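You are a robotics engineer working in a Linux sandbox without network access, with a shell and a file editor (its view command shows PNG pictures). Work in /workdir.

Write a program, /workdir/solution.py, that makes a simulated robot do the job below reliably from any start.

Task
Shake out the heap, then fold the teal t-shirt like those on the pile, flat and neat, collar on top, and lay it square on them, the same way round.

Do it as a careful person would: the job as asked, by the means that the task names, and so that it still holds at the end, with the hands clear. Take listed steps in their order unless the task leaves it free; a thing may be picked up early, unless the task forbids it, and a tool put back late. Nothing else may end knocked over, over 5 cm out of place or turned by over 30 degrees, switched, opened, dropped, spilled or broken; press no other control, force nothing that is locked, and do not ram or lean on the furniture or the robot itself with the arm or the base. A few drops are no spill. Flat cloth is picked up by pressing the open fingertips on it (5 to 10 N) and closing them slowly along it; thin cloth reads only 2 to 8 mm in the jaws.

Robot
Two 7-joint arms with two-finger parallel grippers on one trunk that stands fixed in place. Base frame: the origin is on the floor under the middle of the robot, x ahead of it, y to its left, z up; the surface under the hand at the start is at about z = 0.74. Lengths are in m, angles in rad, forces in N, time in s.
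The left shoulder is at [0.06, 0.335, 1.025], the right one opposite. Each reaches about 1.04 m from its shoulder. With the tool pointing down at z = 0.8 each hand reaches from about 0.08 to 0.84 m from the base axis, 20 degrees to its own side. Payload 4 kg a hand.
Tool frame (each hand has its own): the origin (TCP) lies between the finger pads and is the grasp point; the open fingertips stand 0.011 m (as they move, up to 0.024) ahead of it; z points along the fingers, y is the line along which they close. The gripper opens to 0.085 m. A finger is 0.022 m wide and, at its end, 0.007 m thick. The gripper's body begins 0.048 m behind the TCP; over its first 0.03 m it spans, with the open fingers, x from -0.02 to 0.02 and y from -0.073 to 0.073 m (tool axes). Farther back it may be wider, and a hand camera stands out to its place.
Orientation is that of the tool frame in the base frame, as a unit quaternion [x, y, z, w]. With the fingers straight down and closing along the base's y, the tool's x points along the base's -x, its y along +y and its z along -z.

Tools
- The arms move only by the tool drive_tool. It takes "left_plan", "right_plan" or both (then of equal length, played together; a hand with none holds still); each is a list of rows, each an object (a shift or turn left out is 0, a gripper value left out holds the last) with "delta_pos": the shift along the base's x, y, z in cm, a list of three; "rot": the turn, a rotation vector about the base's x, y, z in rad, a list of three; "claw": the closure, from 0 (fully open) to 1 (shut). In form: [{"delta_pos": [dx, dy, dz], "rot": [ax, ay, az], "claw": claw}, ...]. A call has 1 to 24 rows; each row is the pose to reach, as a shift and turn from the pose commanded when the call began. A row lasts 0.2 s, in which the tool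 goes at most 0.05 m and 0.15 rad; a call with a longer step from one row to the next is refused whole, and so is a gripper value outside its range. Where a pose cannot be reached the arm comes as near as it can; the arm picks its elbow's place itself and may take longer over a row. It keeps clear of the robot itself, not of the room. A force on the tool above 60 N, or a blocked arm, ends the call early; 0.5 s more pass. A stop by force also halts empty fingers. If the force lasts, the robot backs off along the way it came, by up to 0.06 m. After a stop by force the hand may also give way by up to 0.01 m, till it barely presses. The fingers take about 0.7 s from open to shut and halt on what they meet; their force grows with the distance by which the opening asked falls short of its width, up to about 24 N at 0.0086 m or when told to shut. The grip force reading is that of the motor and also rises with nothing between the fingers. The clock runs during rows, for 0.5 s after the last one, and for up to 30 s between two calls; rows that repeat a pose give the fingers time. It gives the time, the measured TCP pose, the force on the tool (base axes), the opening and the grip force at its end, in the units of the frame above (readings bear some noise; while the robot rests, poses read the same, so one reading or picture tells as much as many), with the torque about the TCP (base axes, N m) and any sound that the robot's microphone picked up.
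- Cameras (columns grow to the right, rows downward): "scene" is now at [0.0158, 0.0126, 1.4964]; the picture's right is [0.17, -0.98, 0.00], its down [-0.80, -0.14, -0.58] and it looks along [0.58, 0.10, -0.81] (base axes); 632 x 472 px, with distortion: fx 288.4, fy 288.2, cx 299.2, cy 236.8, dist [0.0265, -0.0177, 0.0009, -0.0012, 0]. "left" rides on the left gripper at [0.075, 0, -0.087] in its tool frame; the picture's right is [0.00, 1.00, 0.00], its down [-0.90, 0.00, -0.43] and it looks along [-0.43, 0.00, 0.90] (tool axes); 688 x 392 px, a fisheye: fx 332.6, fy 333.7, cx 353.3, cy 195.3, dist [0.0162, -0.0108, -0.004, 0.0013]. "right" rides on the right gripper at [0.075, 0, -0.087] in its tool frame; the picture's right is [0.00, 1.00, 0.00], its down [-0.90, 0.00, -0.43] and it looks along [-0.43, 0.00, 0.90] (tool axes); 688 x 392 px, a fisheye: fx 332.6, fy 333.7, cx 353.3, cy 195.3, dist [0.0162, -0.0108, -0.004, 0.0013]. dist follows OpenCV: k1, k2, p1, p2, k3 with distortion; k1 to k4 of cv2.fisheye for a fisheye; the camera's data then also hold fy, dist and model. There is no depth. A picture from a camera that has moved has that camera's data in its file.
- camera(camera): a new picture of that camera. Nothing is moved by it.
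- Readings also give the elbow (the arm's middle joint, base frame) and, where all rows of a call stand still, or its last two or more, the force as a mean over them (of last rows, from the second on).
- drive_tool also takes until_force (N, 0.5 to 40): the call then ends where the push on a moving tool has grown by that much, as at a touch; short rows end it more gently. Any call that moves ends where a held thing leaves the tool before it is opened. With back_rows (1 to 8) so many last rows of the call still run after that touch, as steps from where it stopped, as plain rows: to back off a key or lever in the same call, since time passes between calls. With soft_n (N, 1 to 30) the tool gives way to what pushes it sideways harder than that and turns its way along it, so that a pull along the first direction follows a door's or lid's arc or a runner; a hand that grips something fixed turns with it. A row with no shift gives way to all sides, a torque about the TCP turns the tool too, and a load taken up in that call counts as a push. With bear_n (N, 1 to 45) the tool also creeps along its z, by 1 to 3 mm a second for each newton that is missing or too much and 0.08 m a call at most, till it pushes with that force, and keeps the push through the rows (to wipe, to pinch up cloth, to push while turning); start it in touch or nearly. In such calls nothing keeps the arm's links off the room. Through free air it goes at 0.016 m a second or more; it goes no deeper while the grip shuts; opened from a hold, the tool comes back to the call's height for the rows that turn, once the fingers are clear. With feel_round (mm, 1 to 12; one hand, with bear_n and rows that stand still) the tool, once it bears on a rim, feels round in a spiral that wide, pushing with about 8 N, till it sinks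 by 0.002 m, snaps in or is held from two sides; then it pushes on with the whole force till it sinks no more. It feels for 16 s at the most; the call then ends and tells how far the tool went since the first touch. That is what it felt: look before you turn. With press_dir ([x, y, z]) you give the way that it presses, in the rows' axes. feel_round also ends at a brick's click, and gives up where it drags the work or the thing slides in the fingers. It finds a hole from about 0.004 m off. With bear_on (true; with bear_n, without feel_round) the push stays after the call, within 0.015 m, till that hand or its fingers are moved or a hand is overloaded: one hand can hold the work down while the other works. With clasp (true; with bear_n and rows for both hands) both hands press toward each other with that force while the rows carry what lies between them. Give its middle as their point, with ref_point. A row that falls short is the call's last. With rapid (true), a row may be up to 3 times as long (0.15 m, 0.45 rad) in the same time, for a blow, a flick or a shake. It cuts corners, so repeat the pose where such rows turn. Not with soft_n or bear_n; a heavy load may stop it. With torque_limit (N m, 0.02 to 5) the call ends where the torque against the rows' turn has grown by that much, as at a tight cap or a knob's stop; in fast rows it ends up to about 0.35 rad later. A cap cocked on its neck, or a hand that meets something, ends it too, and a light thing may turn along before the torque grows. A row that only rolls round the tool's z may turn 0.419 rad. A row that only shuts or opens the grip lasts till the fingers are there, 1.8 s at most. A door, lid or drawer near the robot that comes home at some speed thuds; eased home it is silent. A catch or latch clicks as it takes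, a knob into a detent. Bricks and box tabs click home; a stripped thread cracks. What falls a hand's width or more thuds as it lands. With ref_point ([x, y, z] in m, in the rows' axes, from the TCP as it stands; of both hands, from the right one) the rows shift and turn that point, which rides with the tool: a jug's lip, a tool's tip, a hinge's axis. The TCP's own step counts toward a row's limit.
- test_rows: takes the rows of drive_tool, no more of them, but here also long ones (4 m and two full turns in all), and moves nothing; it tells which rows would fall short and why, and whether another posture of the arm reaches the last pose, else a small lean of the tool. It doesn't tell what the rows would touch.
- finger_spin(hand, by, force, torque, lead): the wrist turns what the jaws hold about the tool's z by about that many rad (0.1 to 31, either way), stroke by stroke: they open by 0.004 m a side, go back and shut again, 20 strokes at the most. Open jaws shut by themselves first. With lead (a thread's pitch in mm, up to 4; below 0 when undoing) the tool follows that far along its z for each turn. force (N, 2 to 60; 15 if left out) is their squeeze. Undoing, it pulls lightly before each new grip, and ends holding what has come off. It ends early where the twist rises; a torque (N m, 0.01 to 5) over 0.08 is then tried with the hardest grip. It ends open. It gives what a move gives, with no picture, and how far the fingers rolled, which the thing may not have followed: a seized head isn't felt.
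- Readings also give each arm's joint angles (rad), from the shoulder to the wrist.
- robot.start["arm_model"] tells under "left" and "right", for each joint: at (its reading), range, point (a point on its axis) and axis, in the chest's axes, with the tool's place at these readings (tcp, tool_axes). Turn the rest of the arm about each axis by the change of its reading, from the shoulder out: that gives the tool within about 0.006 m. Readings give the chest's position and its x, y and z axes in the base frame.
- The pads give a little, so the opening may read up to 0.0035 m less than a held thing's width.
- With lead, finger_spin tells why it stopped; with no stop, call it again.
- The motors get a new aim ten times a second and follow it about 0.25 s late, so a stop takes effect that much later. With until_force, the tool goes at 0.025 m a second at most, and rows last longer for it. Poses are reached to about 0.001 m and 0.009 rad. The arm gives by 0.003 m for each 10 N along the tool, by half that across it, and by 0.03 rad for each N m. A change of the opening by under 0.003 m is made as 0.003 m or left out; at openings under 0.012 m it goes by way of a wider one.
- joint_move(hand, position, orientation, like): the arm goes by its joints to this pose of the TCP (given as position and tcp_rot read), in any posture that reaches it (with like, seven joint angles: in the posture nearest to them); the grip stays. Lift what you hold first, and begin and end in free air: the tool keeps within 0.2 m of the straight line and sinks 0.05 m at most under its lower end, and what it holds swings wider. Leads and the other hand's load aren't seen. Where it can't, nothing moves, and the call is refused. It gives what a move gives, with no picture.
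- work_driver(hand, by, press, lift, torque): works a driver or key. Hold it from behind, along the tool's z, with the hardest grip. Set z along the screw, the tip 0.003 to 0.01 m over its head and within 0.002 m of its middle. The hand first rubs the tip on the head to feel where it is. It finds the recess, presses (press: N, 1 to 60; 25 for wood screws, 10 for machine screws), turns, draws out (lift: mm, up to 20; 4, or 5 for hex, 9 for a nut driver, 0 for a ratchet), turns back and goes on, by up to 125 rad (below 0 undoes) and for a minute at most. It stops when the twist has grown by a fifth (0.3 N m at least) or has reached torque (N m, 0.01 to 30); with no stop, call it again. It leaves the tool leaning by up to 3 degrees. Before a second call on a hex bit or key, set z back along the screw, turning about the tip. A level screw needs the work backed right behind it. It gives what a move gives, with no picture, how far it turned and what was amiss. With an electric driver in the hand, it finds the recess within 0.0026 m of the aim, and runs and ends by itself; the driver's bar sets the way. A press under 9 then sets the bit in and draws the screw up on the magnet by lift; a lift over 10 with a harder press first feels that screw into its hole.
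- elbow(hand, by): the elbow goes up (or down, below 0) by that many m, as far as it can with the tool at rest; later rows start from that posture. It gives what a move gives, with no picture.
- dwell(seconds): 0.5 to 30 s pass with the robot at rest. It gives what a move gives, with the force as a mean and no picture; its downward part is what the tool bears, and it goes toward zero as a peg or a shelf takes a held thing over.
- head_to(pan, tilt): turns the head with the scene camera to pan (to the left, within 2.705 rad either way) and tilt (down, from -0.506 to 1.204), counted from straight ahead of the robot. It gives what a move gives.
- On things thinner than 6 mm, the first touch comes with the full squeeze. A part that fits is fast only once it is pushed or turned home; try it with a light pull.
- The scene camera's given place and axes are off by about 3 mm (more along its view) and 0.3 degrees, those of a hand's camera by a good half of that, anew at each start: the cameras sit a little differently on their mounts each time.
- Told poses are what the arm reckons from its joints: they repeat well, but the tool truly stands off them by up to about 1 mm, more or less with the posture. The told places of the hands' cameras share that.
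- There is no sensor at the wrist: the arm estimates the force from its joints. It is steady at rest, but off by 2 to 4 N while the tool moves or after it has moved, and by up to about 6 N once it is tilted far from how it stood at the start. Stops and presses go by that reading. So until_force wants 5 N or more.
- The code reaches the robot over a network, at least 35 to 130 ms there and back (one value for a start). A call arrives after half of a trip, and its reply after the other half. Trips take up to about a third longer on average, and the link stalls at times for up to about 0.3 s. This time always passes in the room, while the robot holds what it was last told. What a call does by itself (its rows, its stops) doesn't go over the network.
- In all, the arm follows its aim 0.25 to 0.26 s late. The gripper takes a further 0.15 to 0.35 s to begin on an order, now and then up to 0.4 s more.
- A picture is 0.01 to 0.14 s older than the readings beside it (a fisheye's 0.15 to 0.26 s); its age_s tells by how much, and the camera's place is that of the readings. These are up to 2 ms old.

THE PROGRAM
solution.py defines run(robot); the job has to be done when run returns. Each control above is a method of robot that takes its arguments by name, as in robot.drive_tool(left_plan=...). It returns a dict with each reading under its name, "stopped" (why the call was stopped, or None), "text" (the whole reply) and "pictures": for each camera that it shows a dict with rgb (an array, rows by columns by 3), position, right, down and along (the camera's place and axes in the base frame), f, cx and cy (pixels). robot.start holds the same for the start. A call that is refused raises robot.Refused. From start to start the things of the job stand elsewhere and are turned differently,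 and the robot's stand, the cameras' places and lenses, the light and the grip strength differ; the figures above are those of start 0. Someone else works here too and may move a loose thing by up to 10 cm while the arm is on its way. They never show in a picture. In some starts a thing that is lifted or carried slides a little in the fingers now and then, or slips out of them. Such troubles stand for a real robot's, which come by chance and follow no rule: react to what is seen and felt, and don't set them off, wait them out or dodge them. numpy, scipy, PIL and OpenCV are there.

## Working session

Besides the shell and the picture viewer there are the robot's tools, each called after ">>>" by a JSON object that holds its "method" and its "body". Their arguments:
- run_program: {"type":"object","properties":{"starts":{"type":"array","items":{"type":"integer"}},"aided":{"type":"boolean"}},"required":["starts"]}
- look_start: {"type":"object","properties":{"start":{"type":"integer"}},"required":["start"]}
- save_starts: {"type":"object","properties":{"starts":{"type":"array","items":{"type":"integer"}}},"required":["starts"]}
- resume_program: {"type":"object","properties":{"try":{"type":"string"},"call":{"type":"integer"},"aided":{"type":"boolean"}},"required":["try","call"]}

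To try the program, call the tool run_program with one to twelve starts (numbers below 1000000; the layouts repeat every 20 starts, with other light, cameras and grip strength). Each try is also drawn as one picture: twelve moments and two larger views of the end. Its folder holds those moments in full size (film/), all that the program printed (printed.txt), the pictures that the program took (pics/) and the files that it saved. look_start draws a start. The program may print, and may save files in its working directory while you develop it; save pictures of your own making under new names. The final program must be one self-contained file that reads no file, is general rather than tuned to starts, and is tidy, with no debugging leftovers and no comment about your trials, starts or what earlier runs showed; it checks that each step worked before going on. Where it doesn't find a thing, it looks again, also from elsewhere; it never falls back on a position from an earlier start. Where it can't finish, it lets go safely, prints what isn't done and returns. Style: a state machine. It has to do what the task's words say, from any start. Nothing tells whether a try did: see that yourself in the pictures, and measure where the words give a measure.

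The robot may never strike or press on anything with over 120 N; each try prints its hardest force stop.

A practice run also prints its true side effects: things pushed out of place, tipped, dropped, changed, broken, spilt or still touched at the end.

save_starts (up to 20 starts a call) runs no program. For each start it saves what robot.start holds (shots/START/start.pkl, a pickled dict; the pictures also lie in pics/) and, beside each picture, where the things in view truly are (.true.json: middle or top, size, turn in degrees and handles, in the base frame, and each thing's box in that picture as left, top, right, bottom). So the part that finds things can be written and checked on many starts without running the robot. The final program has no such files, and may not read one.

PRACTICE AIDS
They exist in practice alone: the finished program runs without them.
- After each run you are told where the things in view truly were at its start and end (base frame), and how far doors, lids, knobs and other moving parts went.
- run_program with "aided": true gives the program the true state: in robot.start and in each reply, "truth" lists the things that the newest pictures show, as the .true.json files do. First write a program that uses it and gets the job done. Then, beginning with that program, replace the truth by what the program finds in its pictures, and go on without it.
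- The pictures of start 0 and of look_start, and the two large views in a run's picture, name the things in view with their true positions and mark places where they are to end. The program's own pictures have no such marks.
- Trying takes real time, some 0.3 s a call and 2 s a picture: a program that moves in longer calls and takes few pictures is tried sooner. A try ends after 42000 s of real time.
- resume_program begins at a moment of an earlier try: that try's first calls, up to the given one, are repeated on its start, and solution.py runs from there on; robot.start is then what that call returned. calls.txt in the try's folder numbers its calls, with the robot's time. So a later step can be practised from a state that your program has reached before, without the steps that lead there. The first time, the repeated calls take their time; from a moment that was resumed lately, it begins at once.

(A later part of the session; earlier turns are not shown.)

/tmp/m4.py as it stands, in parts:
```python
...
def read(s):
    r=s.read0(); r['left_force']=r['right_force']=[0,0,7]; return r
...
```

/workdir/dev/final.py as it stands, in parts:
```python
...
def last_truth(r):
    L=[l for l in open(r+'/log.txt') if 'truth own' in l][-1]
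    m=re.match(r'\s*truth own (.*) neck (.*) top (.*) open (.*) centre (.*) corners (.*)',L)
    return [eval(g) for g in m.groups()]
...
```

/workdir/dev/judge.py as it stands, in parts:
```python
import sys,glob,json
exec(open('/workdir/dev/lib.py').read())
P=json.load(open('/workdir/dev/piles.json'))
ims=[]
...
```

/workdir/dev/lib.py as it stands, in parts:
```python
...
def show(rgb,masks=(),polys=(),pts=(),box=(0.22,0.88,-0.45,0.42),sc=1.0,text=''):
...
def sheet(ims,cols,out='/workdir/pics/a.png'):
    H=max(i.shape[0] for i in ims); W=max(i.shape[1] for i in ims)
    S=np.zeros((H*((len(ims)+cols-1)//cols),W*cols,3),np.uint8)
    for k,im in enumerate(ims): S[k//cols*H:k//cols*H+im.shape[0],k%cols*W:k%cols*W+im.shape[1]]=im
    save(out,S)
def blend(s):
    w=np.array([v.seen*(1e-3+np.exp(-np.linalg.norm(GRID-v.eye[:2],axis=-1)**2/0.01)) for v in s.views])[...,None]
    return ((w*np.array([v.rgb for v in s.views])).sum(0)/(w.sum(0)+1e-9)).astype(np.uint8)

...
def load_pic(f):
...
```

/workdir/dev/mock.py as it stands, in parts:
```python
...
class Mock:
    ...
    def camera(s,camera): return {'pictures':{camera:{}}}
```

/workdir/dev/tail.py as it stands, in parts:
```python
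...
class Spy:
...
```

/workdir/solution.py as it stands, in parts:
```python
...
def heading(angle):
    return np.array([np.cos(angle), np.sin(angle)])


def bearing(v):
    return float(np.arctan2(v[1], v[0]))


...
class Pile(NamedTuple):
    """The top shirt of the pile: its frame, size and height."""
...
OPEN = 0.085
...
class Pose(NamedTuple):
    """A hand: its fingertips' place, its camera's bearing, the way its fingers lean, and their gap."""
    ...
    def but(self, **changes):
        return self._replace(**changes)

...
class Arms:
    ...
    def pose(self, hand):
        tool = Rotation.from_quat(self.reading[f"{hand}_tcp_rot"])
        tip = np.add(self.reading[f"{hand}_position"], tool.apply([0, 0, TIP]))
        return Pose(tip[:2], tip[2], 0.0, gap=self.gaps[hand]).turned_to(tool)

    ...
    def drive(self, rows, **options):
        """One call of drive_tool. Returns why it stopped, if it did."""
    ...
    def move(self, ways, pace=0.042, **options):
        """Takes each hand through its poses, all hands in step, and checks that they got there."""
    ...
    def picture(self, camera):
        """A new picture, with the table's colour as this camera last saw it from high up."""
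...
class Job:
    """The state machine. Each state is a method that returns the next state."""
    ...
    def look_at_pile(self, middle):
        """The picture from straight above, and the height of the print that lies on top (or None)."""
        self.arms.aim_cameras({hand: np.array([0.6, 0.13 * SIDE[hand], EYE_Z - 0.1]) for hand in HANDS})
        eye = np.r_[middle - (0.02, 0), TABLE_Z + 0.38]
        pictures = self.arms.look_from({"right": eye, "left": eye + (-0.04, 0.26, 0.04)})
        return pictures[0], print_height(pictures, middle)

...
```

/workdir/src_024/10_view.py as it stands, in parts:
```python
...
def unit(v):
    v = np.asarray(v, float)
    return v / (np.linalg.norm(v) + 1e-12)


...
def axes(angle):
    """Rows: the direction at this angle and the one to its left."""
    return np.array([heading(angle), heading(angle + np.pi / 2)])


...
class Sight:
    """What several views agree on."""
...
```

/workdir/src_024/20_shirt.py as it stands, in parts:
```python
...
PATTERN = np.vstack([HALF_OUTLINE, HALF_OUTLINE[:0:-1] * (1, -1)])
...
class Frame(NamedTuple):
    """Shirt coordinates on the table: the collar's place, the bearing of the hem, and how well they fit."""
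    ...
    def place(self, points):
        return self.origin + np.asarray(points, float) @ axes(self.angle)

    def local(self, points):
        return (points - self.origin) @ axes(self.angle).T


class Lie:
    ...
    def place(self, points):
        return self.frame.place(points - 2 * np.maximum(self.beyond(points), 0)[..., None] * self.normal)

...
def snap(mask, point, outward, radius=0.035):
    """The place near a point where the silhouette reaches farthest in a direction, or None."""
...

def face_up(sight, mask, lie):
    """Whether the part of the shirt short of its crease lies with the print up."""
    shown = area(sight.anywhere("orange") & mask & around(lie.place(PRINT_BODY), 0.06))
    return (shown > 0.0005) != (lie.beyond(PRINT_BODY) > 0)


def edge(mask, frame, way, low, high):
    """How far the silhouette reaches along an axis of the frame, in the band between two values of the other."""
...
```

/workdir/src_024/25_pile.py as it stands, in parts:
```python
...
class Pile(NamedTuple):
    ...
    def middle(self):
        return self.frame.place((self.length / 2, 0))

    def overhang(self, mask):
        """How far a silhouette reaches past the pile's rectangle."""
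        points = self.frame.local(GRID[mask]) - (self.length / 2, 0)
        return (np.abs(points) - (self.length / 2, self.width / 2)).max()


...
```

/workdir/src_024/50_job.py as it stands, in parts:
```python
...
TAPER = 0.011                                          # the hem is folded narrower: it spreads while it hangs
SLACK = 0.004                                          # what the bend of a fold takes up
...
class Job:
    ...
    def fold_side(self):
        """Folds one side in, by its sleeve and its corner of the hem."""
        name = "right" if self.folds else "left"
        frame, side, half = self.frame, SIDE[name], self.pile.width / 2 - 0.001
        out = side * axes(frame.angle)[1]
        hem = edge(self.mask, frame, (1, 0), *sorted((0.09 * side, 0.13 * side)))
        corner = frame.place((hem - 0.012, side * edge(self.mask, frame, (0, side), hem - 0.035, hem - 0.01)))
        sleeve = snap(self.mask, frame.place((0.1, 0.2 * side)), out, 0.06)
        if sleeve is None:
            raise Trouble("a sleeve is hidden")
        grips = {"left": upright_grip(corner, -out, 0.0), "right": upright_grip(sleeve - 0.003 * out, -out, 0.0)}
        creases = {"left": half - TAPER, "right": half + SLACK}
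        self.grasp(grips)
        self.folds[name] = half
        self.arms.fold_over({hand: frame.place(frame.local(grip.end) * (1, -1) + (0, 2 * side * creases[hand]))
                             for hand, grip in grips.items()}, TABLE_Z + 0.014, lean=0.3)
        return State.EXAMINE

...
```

View /workdir/pics/a.png

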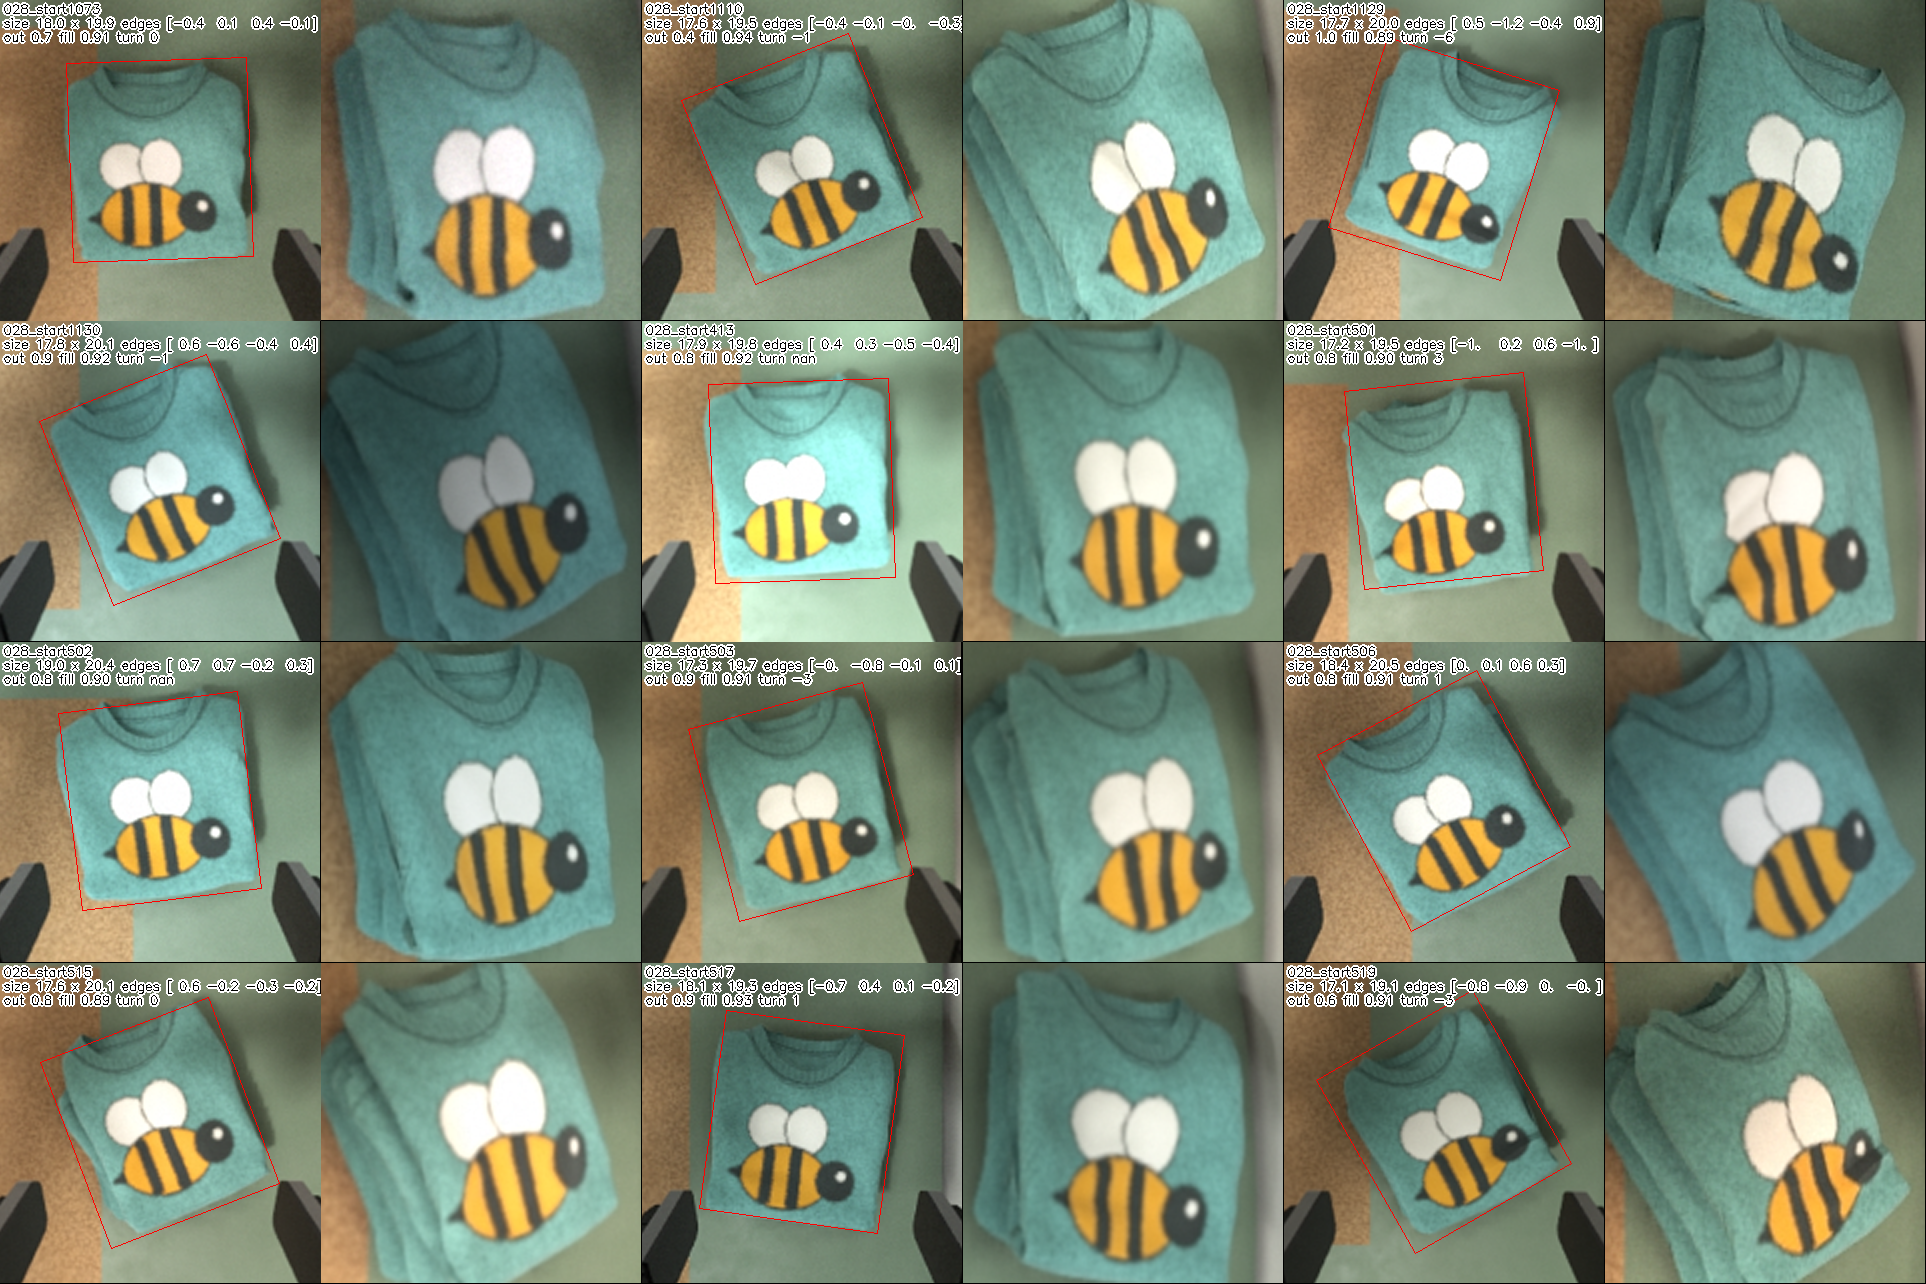

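```bash
cd /workdir && cat > /tmp/t13.py <<'EOF'
import re,json,pickle
exec(open('/workdir/dev/lib.py').read())
P=json.load(open('/workdir/dev/piles.json')); rows=[]
for r in sorted(glob.glob('/workdir/runs/013_*')+glob.glob('/workdir/runs/02[23]_*')):
    log=open(r+'/log.txt').read()
    if 'overhang' not in log or r[-3:] in ('302','310'): continue
    k=0; neck=None; st={}
    fs=sorted(glob.glob(r+'/s*.pkl'),key=lambda f:int(f.split('/s')[-1][:-4]))
    for l in log.split('\n'):
        if 'truth own' in l:
            neck=np.array(eval(l.split('neck ')[1].split(' top')[0])); centre=np.array(eval(l.split('centre ')[1].split(' corners')[0])); C=np.array(eval(l.split('corners ')[-1]))
        if l.startswith('== ') and '{' in l:
            d=pickle.load(open(fs[k],'rb')); k+=1
            if d['tag']=='after examine' and d['frame'] is not None and neck is not None and d['mask'] is not None:
                f=Frame(*d['frame']); n=len(d['folds'])
                try:
                    mid=(edge(d['mask'],f,(0,1),.04,.09)-edge(d['mask'],f,(0,-1),.04,.09))/2 if n>=2 else 0
                    st[n]=(f.local(neck[:2])[1],f.local(neck[:2])[1]-mid,d)
                except Trouble: pass
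    x,y,a=P[str(int(r.split('start')[1])%20)]; fr=Frame(np.array([x,y]),a+np.pi); L=fr.local(C[:,:2])
    fin=fr.local(neck[:2])[1]; rel=fin-fr.local(centre[:2])[1]; top=L[np.argsort(L[:,0])[:2],1].mean()
    rows.append([st[n][0] for n in range(4)]+[st[2][1],fin,rel,fin-top])
    print(r[-12:],np.round(1000*np.array(rows[-1])).astype(int))
rows=np.array(rows); print('flat f1 f2 hem | vs strip mid | final vs pile, vs own centre, vs top corners'); print(1000*rows.mean(0),1000*rows.std(0)); print(np.corrcoef(rows.T)[-3:])
EOF
python /tmp/t13.py
```

```text
013_start104 [ -6  -3  -1   0  -5  -9  -9 -23]
013_start106 [-3  2  1  2  2 -1 -2  7]
013_start107 [ -2  -5  -3  -8 -10   0  -2  -1]
013_start110 [ 5  3 -4 -2 -2  8  3  2]
013_start112 [-7 -1  4 10  3  3  1  1]
013_start119 [-7 -2 -5 -2 -4 13  4  4]
013_start121 [-1  2 -4  1  0 -4 -6  6]
013_start122 [-6  0 -2  0 -1  3 -1 -8]
013_start123 [  3   2   4   5   5 -10 -10  -9]
013_start129 [-5  0 -1  0 -2 21 15  2]
013_start135 [-4 -6 -2 -5 -6  8  4  7]
013_start137 [-10  -5  -4  -7  -5  -3  -2  -3]
022_start301 [ 3 -1  1 -1  1 -6 -3  9]
022_start303 [ -7  -7  -6 -10 -10   6   4   2]
022_start306 [  8   7   7  13   8  -2  -6 -10]
022_start308 [ 5  5  4  5  2 -2 -6 -8]
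022_start309 [ 16  19  24  25  23 -26 -20 -20]
022_start312 [-2  4  6  3  6 -8 -6 -4]
022_start319 [ -4   8  12  12  11 -11 -13 -10]
023_start401 [ 0 -2 -3 -7 -6 11  6  7]
023_start402 [-14  -6  -7  -9  -8  -2  -1  10]
023_start403 [ -6   5   0   5   3 -10 -12  -5]
023_start406 [-12 -18 -19 -23 -19  10   9  18]
023_start408 [-19  -7  -4  -4  -4  -4  -3  -1]
023_start410 [10 12  8  6  8  7 -1 -7]
023_start415 [ 0  6  2  5  4 -2 -8  0]
023_start417 [ -6   3   4   5   5 -11  -2  -1]
flat f1 f2 hem | vs strip mid | final vs pile, vs own centre, vs top corners
[-2.616  0.531  0.553  0.737  0.02  -0.746 -2.428 -1.342] [7.385 7.001 7.37  8.807 7.99  9.431 7.121 8.839]
[[-0.262 -0.499 -0.615 -0.586 -0.608  1.     0.931  0.579]
 [-0.398 -0.639 -0.688 -0.7   -0.696  0.931  1.     0.681]
 [-0.41  -0.617 -0.699 -0.699 -0.616  0.579  0.681  1.   ]]
```

```bash
cd /workdir && cat > /tmp/t14.py <<'EOF'
import re,json,pickle
exec(open('/workdir/dev/lib.py').read())
S=[]
for r in sorted(glob.glob('/workdir/runs/013_*')+glob.glob('/workdir/runs/02[23]_*')):
    log=open(r+'/log.txt').read(); k=0; neck=None; prev=None
    fs=sorted(glob.glob(r+'/s*.pkl'),key=lambda f:int(f.split('/s')[-1][:-4]))
    for l in log.split('\n'):
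        if 'truth own' in l: neck=np.array(eval(l.split('neck ')[1].split(' top')[0]))
        if l.startswith('->'): prev=l.split()[-1]
        if l.startswith('== ') and '{' in l:
            d=pickle.load(open(fs[k],'rb')); k+=1
            if d['tag']=='after examine' and prev in ('FOLD_SIDE','FOLD_HEM') and neck is not None:
                s=Sight(d['pictures'],d['z'])
                S.append(dict(run=r[-3:],n=len(d['folds']),frame=d['frame'],mask=d['mask'],neck=neck,rgb=blend(s),folds=d['folds']))
pickle.dump(S,open('/tmp/necks.pkl','wb')); print(len(S))
ims=[]
F=[s for s in S if s['n']==0]; F.sort(key=lambda s:-abs(Frame(*s['frame']).local(s['neck'][:2])[1]))
for s in F[:12]+F[-3:]:
    f=Frame(*s['frame'])
    ims.append(show(s['rgb'],[s['mask']],[f.place(PATTERN)],[s['neck'][:2]],box=(0.22,0.72,-0.2,0.36),sc=0.55,text='%s %.0f'%(s['run'],1000*f.local(s['neck'][:2])[1])))
sheet(ims,5)
EOF
python /tmp/t14.py
```

```text
122
```

View /workdir/pics/a.png

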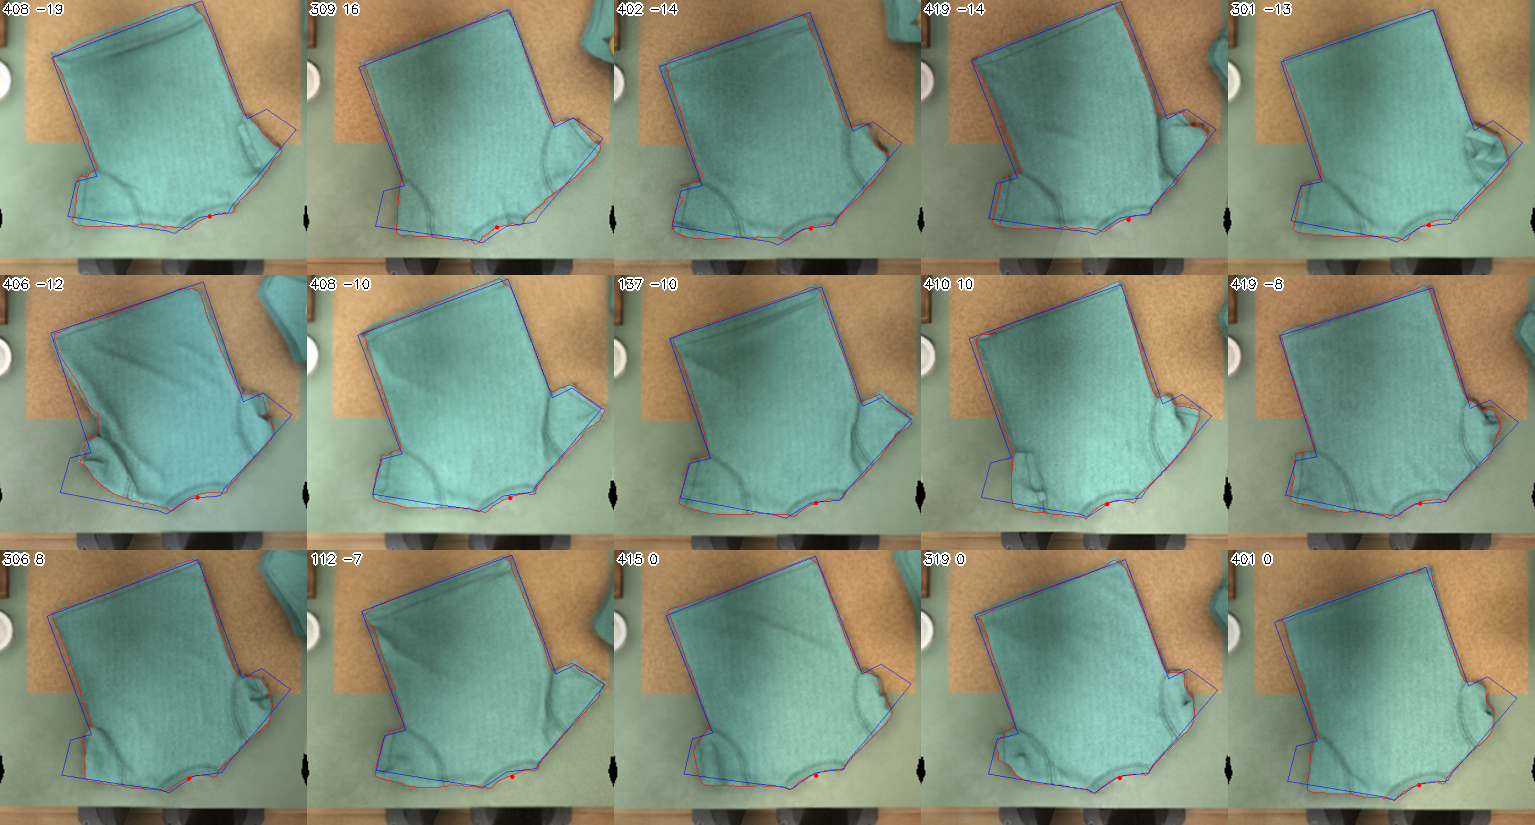

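```bash
cd /workdir && cat > /tmp/t15.py <<'EOF'
import pickle
exec(open('/workdir/dev/lib.py').read())
S=pickle.load(open('/tmp/necks.pkl','rb'))
def collar(mask,f,tilt=0.0,rad=0.035):
    pts=[snap(mask,f.place((0,side*0.056)),unit(np.array([-1,tilt*side])@axes(f.angle)),rad) for side in (1,-1)]
    if any(p is None for p in pts): return np.nan,np.nan
    a,b=f.local(np.array(pts))[:,1]; return (a+b)/2,a-b
for n in (0,1,2):
    for tilt in (0,0.1,0.2):
        R=np.array([(Frame(*s['frame']).local(s['neck'][:2])[1],*collar(s['mask'],Frame(*s['frame']),tilt)) for s in S if s['n']==n])*1000
        e=R[:,1]-R[:,0]; print(n,tilt,'truth sd %.1f  err mean %.1f sd %.1f max %.1f  slope %.2f span %.0f..%.0f'%(R[:,0].std(),np.nanmean(e),np.nanstd(e),np.nanmax(abs(e)),np.polyfit(R[:,1],R[:,0],1)[0],R[:,2].min(),R[:,2].max()))
R=np.array([(int(s['run']),*1000*np.array([Frame(*s['frame']).local(s['neck'][:2])[1],*collar(s['mask'],Frame(*s['frame']),0.1)])) for s in S if s['n']==0]); print(R[np.argsort(R[:,1])].round().astype(int).T)
EOF
python /tmp/t15.py
```

```text
0 0 truth sd 6.7  err mean 2.0 sd 2.5 max 12.9  slope 0.90 span 74..100
0 0.1 truth sd 6.7  err mean 1.9 sd 2.0 max 6.8  slope 0.96 span 87..100
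0 0.2 truth sd 6.7  err mean 1.4 sd 2.4 max 7.8  slope 0.91 span 87..116
1 0 truth sd 6.4  err mean 0.9 sd 2.4 max 11.1  slope 0.95 span 75..103
1 0.1 truth sd 6.4  err mean 0.9 sd 1.8 max 5.1  slope 1.02 span 87..103
1 0.2 truth sd 6.4  err mean 0.3 sd 2.5 max 10.4  slope 0.95 span 87..120
2 0 truth sd 6.8  err mean 0.4 sd 2.4 max 10.2  slope 0.96 span 75..100
2 0.1 truth sd 6.8  err mean 0.4 sd 1.8 max 5.0  slope 1.03 span 87..101
2 0.2 truth sd 6.8  err mean -0.1 sd 2.2 max 7.2  slope 0.99 span 88..112
[[408 402 419 301 406 408 137 419 112 303 119 122 104 403 417 406 129 415 410 403 302 319 135 402 106 107 312 417 121 419 309 401 319 415 301 123 310 110 302 308 306 410 309]
 [-19 -14 -14 -13 -12 -10 -10  -8  -7  -7  -7  -6  -6  -6  -6  -6  -5  -5  -5  -4  -4  -4  -4  -3  -3  -2  -2  -1  -1  -1  -1   0   0   0   3   3   4   5   5   5   8  10  16]
 [-16 -12  -8 -13 -11  -6  -9  -9  -6  -4  -6  -5  -4  -6  -4  -3   1  -3  -4  -3  -1  -1   3  -2  -6   1   1  -1   0   5  -1   3   1   3   4   3   9   7   7   4   8   9  18]
 [ 87  90  87  98  99  93  93  94  89 100 100  92  99  98  91  99  90  97  95  99  96  88  99  93  92  98  96 100 100  99  97  95 100  99  92  99  93  91  97  91  92  92  87]]
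```

```bash
cd /workdir && python - <<'EOF'
s=open('src/20_shirt.py').read()
s=s.replace('''def face_up(''','''def collar_offset(mask, frame):
    """How far the collar's middle lies to the left of the frame's axis; zero where its two ends don't show."""
    ends = [snap(mask, frame.place((0, 0.056 * side)), (-1, 0.1 * side) @ axes(frame.angle)) for side in (1, -1)]
    if any(end is None for end in ends):
        return 0.0
    left, right = frame.local(np.array(ends))[:, 1]
    return (left + right) / 2 if 0.08 < left - right < 0.11 else 0.0


def face_up(''')
open('src/20_shirt.py','w').write(s)
s=open('src/50_job.py').read()
s=s.replace('''creases = {"left": half - TAPER, "right": half + SLACK}''','''creases = {"left": half - TAPER, "right": half + SLACK + 0.55 * side * collar_offset(self.mask, frame)}''')
s=s.replace('''"""Folds one side in, by its sleeve and its corner of the hem."""''','''"""Folds one side in, by its sleeve and its corner of the hem, so that the collar stays in the middle."""''')
open('src/50_job.py','w').write(s)
EOF
cat > /tmp/t16.py <<'EOF'
import pickle
exec(open('/workdir/dev/lib.py').read())
S=pickle.load(open('/tmp/necks.pkl','rb'))
print(np.array([(collar_offset(s['mask'],Frame(*s['frame']))-Frame(*s['frame']).local(s['neck'][:2])[1])*1000 for s in S if s['n']<2]).round().astype(int))
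for r in sorted(glob.glob('/workdir/runs/013_*')+glob.glob('/workdir/runs/02[23]_*')):
    log=open(r+'/log.txt').read(); st={}
    if 'overhang' not in log or r[-3:] in ('302','310'): continue
    for l in log.split('\n'):
        if 'truth own' in l: top=float(l.split(' top ')[1].split()[0]); c=eval(l.split('centre ')[1].split(' corners')[0])[2]; C=np.array(eval(l.split('corners ')[-1]))
        if l.startswith('->') and l.split()[-1] in ('FOLD_HEM','STACK'): st[l.split()[-1]]=(top-0.74,c-0.74)
    print(r[-12:],'strip',np.round(1000*np.array(st['FOLD_HEM'])),'package',np.round(1000*np.array(st['STACK'])),'final',np.round(1000*np.array([top-0.781,c-0.781])),'corners',np.round(1000*(C[np.argsort(C[:,0]),2]-0.781)))
EOF
python /tmp/t16.py; ls runs/02[0-1]_start205/pics | tail -8; cat dev/x5.py | head -70
```

```text
[ 2  1 -4 -3  3  2  2  1  1  0  1 -1  1 -1  2  1  0 -1  6  3  7  5  0  0  0 -2  2  1  3  2  2  1  3  2  1 -1 -1 -2  0 -2  1 -1  5  4  3  2  1  0  3  1  3  3  0  2  1  1  1  0  2
  2  1  4  3  3  2  0  0 -1  0  2  1  2  0  0  0  2  2  6  5  5  4 -1  0]
013_start104 strip [47.  8.] package [41. 14.] final [36. 14.] corners [14. 14.  6. 22.]
013_start106 strip [37.  8.] package [42. 14.] final [33. 13.] corners [26. 25. -1. 14.]
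013_start107 strip [41.  8.] package [42. 15.] final [35. 14.] corners [11. 14. 12.  1.]
013_start110 strip [33.  9.] package [37. 14.] final [37. 13.] corners [16. 23.  7. 24.]
013_start112 strip [28.  8.] package [36. 13.] final [34. 11.] corners [ 9. 19. -1. 15.]
013_start119 strip [33.  7.] package [45. 14.] final [31. 13.] corners [17. 18. 11.  4.]
013_start121 strip [40.  8.] package [40. 14.] final [37. 13.] corners [17. 15.  4. 14.]
013_start122 strip [36.  9.] package [39. 14.] final [35. 13.] corners [13. 22.  7. 14.]
013_start123 strip [37.  8.] package [40. 14.] final [34. 13.] corners [22. 22.  8. 11.]
013_start129 strip [27.  8.] package [38. 13.] final [36. 13.] corners [23. 16. 15. 11.]
013_start135 strip [48.  8.] package [46. 15.] final [37. 14.] corners [20. 19.  4.  7.]
013_start137 strip [32.  8.] package [35. 13.] final [37. 13.] corners [18. 23.  9. 21.]
022_start301 strip [25.  8.] package [39. 13.] final [38. 14.] corners [25. 19.  6.  6.]
022_start303 strip [41.  8.] package [42. 14.] final [36. 15.] corners [26. 19. 26. 18.]
022_start306 strip [44.  8.] package [44. 15.] final [41. 15.] corners [21. 16.  0. 14.]
022_start308 strip [45.  9.] package [51. 15.] final [35. 15.] corners [21. 27. 16. 18.]
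022_start309 strip [33.  8.] package [39. 13.] final [36. 14.] corners [24. 30. 14.  2.]
022_start312 strip [26.  8.] package [37. 13.] final [39. 14.] corners [24. 29.  9.  5.]
022_start319 strip [25.  8.] package [35. 12.] final [39. 14.] corners [25. 28.  2.  7.]
023_start401 strip [38.  8.] package [46. 15.] final [40. 15.] corners [26. 34.  5. 12.]
023_start402 strip [36.  8.] package [40. 14.] final [35. 14.] corners [20. 26. 14. 10.]
023_start403 strip [50.  9.] package [42. 15.] final [42. 15.] corners [31. 14. 19.  8.]
023_start406 strip [39.  9.] package [45. 15.] final [43. 14.] corners [23. 22. 21.  5.]
023_start408 strip [34.  8.] package [45. 15.] final [39. 14.] corners [19. 23.  3.  6.]
023_start410 strip [36.  8.] package [40. 14.] final [36. 15.] corners [30. 29.  3. 12.]
023_start415 strip [39.  8.] package [41. 14.] final [34. 14.] corners [25. 19.  8.  8.]
023_start417 strip [27.  8.] package [40. 13.] final [39. 13.] corners [26. 28.  6. 17.]
130_left.json
130_left.png
135_right.json
135_right.png
136_left.json
136_left.png
139_left.json
139_left.png
def side_views(job):
    arms, pile = job.arms, job.pile
    m = pile.middle()
    try:
        arms.move({'right': [Pose(np.array([0.36, -0.32]), pile.top + 0.18, 0.0, gap=OPEN)]})
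        d = unit((0.15, -1))
        p = Pose(m - 0.15 * d, pile.top + 0.025, bearing(d), d * 1.05, OPEN)
        arms.move({'left': [p.but(z=p.z + 0.1, lean=p.lean / 2), p]}); arms.picture('left')
    except Trouble as e:
        log('side view', e)
PILES = {205: Pile(Frame(np.array([0.7, -0.234]), -3.014836), 0.1667, 0.18675, 0.77708)}
def lay(job, variant):
    arms, top = job.arms, job.pile.top
    hold, facing, start, end = job.stacking_way()
    back = -heading(facing)
    arms.move(hold.ways(arms.station(hold, start, top + 0.16, facing)))
    lean, z, path, short, z2 = variant; end = end - short * back
    arms.move(hold.ways(arms.station(hold, start + 0.05 * back, top + 0.135, facing, 0.2),
                        arms.station(hold, end - 0.06 * back, top + z2, facing, (0.3 + lean) / 2),
                        arms.station(hold, end, top + z, facing, lean)))
    arms.robot.camera(camera='left')
    arms.holding = set()
    arms.move({h: [p.but(gap=g, xy=p.xy + b * back, z=p.z + u) for g, b, u in path] for h, p in arms.poses().items()})
def run(robot):
    job = Job(Spy(robot)); job.pile = PILES[205]; job.folds = {'left': .083, 'right': .083, 'length': .19}
    job.arms.gaps = {h: 0.0 for h in HANDS}; job.arms.holding = set(HANDS)
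    try:
        log('variant', VARIANT)
        lay(job, VARIANT)
        log('check', job.check())
        side_views(job)
    except Exception:
        log(traceback.format_exc())
```

```bash
cd /workdir && tail -8 runs/023_start403/calls.txt; grep "^== after check" runs/023_start403/log.txt | cut -c1-260; cat > dev/x8.py <<'EOF'
def side_view(job):
    arms, pile = job.arms, job.pile; m = pile.middle()
    arms.move({'right': [Pose(np.array([0.36, -0.32]), pile.top + 0.18, 0.0, gap=OPEN)]})
    d = unit((0.15, -1))
    p = Pose(m - 0.15 * d, pile.top + 0.025, bearing(d), d * 1.05, OPEN)
    arms.move({'left': [p.but(z=p.z + 0.1, lean=p.lean / 2), p]}); arms.picture('left')
    arms.move({'left': [p.but(z=p.z + 0.1, lean=p.lean / 2), Pose(np.array([0.5, 0.2]), 1.0, 0.0, gap=OPEN)]})
def run(robot):
    spy = Spy(robot); spy.start = dict(robot.start, pictures={'scene': robot.camera(camera='scene')['pictures']['scene']})
    job = Job(spy); arms = job.arms
    x, y, a = 0.709, -0.304, np.radians(15)
    job.pile = pile = Pile(Frame(np.array([x, y]) + 0.094 * heading(a), a - np.pi), 0.166, 0.187, 0.781)
    arms.table_colours.update(left=arms.table_colours['scene'], right=arms.table_colours['scene'])
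    try:
        side_view(job)
        for u, gap in ((0.165, 0.07), (0.165, 0.0), (0.12, 0.07), (0.12, 0.0), (0.07, 0.07)):
            p = Pose(pile.frame.place((u, 0)), pile.top + 0.07, a, gap=gap)
            arms.move({'right': [p.but(z=p.z + 0.05), p]})
            arms.drive(arms.rows({'right': [p.but(z=pile.top + 0.004)]}, pace=0.02), until_force=6)
            log('pressed', u, gap, arms.pose('right').z - pile.top)
            arms.move({'right': [p]}); robot.camera(camera='left'); spy.dwell(seconds=0.5)
            log([t['top_z'] for t in robot.camera(camera='left').get('truth', []) if t['name'].startswith('teal')])
        side_view(job)
        job.look_at_pile(pile.middle()); spy.dwell(seconds=0.5)
    except Exception:
        log(traceback.format_exc())
EOF
cat src/*.py dev/tail.py dev/x8.py > solution.py
```

```text
116 234.8 s camera
117 235.9 s drive_tool
118 238.1 s drive_tool
119 239.9 s drive_tool
120 243.8 s drive_tool
121 245.7 s drive_tool
122 245.8 s camera
123 246.0 s camera
== after check {'pile': Pile(frame=Frame(origin=array([ 0.802, -0.286]), angle=np.float64(-2.912983193249003), match=np.float64(0.9089306698002351)), width=0.16630706335736345, length=0.18509970986268612, top=np.float64(0.788171926216708)), 'place': Frame(orig
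```

>>> {"method": "resume_program", "body": {"try": "023_start403", "call": 123, "aided": true}}

```text
start 403: the program ran to its end; ended at 313 s after 44 calls; force stops 0; side effects: none; picture: runs/029_start403/film.png
truly, at the start (base frame, m): teal t-shirt middle [0.545, 0.019, 0.774], its own corners (two of the hem, then the upper outer ends) [[0.449, -0.012, 0.743], [0.541, -0.016, 0.741], [0.614, -0.053, 0.744], [0.511, 0.115, 0.741]], the middle of its top edge [0.64, 0.06, 0.751], 23% lying open; folded teal t-shirt middle [0.709, -0.304, 0.77], turned -75.0 degrees; pot saucer middle [0.567, 0.37, 0.749], turned -90.0 degrees; folded teal t-shirt middle [0.712, -0.294, 0.75], turned -78.0 degrees; can pot middle [0.567, 0.47, 0.767], turned -90.0 degrees; coir block middle [0.567, 0.555, 0.772], turned -90.0 degrees; tea towel middle [0.74, 0.455, 0.767], its own corners [[0.644, 0.533, 0.755], [0.723, 0.523, 0.766], [0.829, 0.35, 0.755], [0.7, 0.516, 0.791]], 19% lying open
truly, at the end (base frame, m): teal t-shirt middle [0.701, -0.308, 0.794], its own corners (two of the hem, then the upper outer ends) [[0.774, -0.242, 0.787], [0.786, -0.323, 0.787], [0.733, -0.348, 0.794], [0.758, -0.33, 0.801]], the middle of its top edge [0.796, -0.272, 0.782], 28% lying open; folded teal t-shirt middle [0.709, -0.304, 0.77], turned -75.0 degrees; folded teal t-shirt middle [0.712, -0.294, 0.75], turned -78.0 degrees
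```

```bash
cd /workdir && cp solution_024.py solution.py; grep -v "^#" runs/029_start403/log.txt | sed 's/truth own.*top/top/' | cut -c1-170; ls runs/029_start403/pics/*.png | xargs -n1 basename | tr '\n' ' '; python - <<'EOF'
exec(open('/workdir/dev/lib.py').read())
L=sorted(glob.glob('/workdir/runs/029_start403/pics/*left.png')); R=sorted(glob.glob('/workdir/runs/029_start403/pics/*right.png'))
low=[f for f in L if load_pic(f)['position'][2]<1.0]
ims=[load_pic(f)['rgb'] for f in (low[0],low[-1],sorted(glob.glob('/workdir/runs/023_start403/pics/*right.png'))[-1],R[-1])]
sheet(ims,2)
EOF
```

```text
    top 0.823 open 0.27 centre [0.703, -0.307, 0.796] corners [[0.607, -0.261, 0.812], [0.64, -0.403, 0.795], [0.819, -0.352, 0.789], [0.763, -0.202, 0.8]]
    top 0.817 open 0.28 centre [0.702, -0.308, 0.794] corners [[0.599, -0.26, 0.79], [0.638, -0.403, 0.794], [0.819, -0.352, 0.79], [0.763, -0.203, 0.802]]
pressed 0.165 0.07 0.004300192195078045
    top 0.817 open 0.28 centre [0.703, -0.308, 0.795] corners [[0.599, -0.26, 0.792], [0.638, -0.404, 0.792], [0.819, -0.352, 0.79], [0.763, -0.202, 0.801]]
[0.817]
    top 0.817 open 0.27 centre [0.702, -0.308, 0.794] corners [[0.599, -0.262, 0.794], [0.638, -0.401, 0.799], [0.817, -0.353, 0.793], [0.763, -0.203, 0.802]]
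pressed 0.165 0.0 0.0053000960977314104
    top 0.816 open 0.27 centre [0.702, -0.308, 0.795] corners [[0.599, -0.26, 0.792], [0.638, -0.403, 0.793], [0.818, -0.353, 0.791], [0.763, -0.203, 0.801]]
    top 0.816 open 0.27 centre [0.702, -0.308, 0.795] corners [[0.599, -0.26, 0.792], [0.638, -0.403, 0.793], [0.818, -0.353, 0.79], [0.763, -0.203, 0.801]]
[0.816]
    top 0.816 open 0.27 centre [0.702, -0.308, 0.794] corners [[0.599, -0.26, 0.793], [0.638, -0.403, 0.793], [0.817, -0.353, 0.794], [0.755, -0.201, 0.799]]
pressed 0.12 0.07 0.005100815200288489
    top 0.816 open 0.28 centre [0.702, -0.308, 0.795] corners [[0.599, -0.26, 0.792], [0.638, -0.404, 0.792], [0.818, -0.353, 0.792], [0.763, -0.204, 0.802]]
[0.816]
    top 0.814 open 0.27 centre [0.701, -0.308, 0.793] corners [[0.599, -0.26, 0.793], [0.638, -0.402, 0.796], [0.815, -0.352, 0.797], [0.755, -0.202, 0.802]]
pressed 0.12 0.0 0.007000431580072575
    top 0.815 open 0.28 centre [0.701, -0.308, 0.794] corners [[0.598, -0.261, 0.801], [0.638, -0.404, 0.792], [0.816, -0.353, 0.792], [0.763, -0.204, 0.803]]
[0.815]
    top 0.814 open 0.27 centre [0.701, -0.308, 0.792] corners [[0.599, -0.26, 0.792], [0.638, -0.403, 0.793], [0.817, -0.352, 0.795], [0.748, -0.2, 0.8]]
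pressed 0.07 0.07 0.005100191814323751
    top 0.813 open 0.28 centre [0.701, -0.308, 0.794] corners [[0.598, -0.261, 0.801], [0.637, -0.404, 0.792], [0.817, -0.353, 0.792], [0.756, -0.201, 0.799]]
[0.813]
151_left.png 152_scene.png 155_left.png 161_left.png 163_left.png 167_left.png 169_left.png 174_left.png 176_left.png 180_left.png 182_left.png 187_left.png 189_left.png 192_left.png 197_right.png 198_left.png 
```

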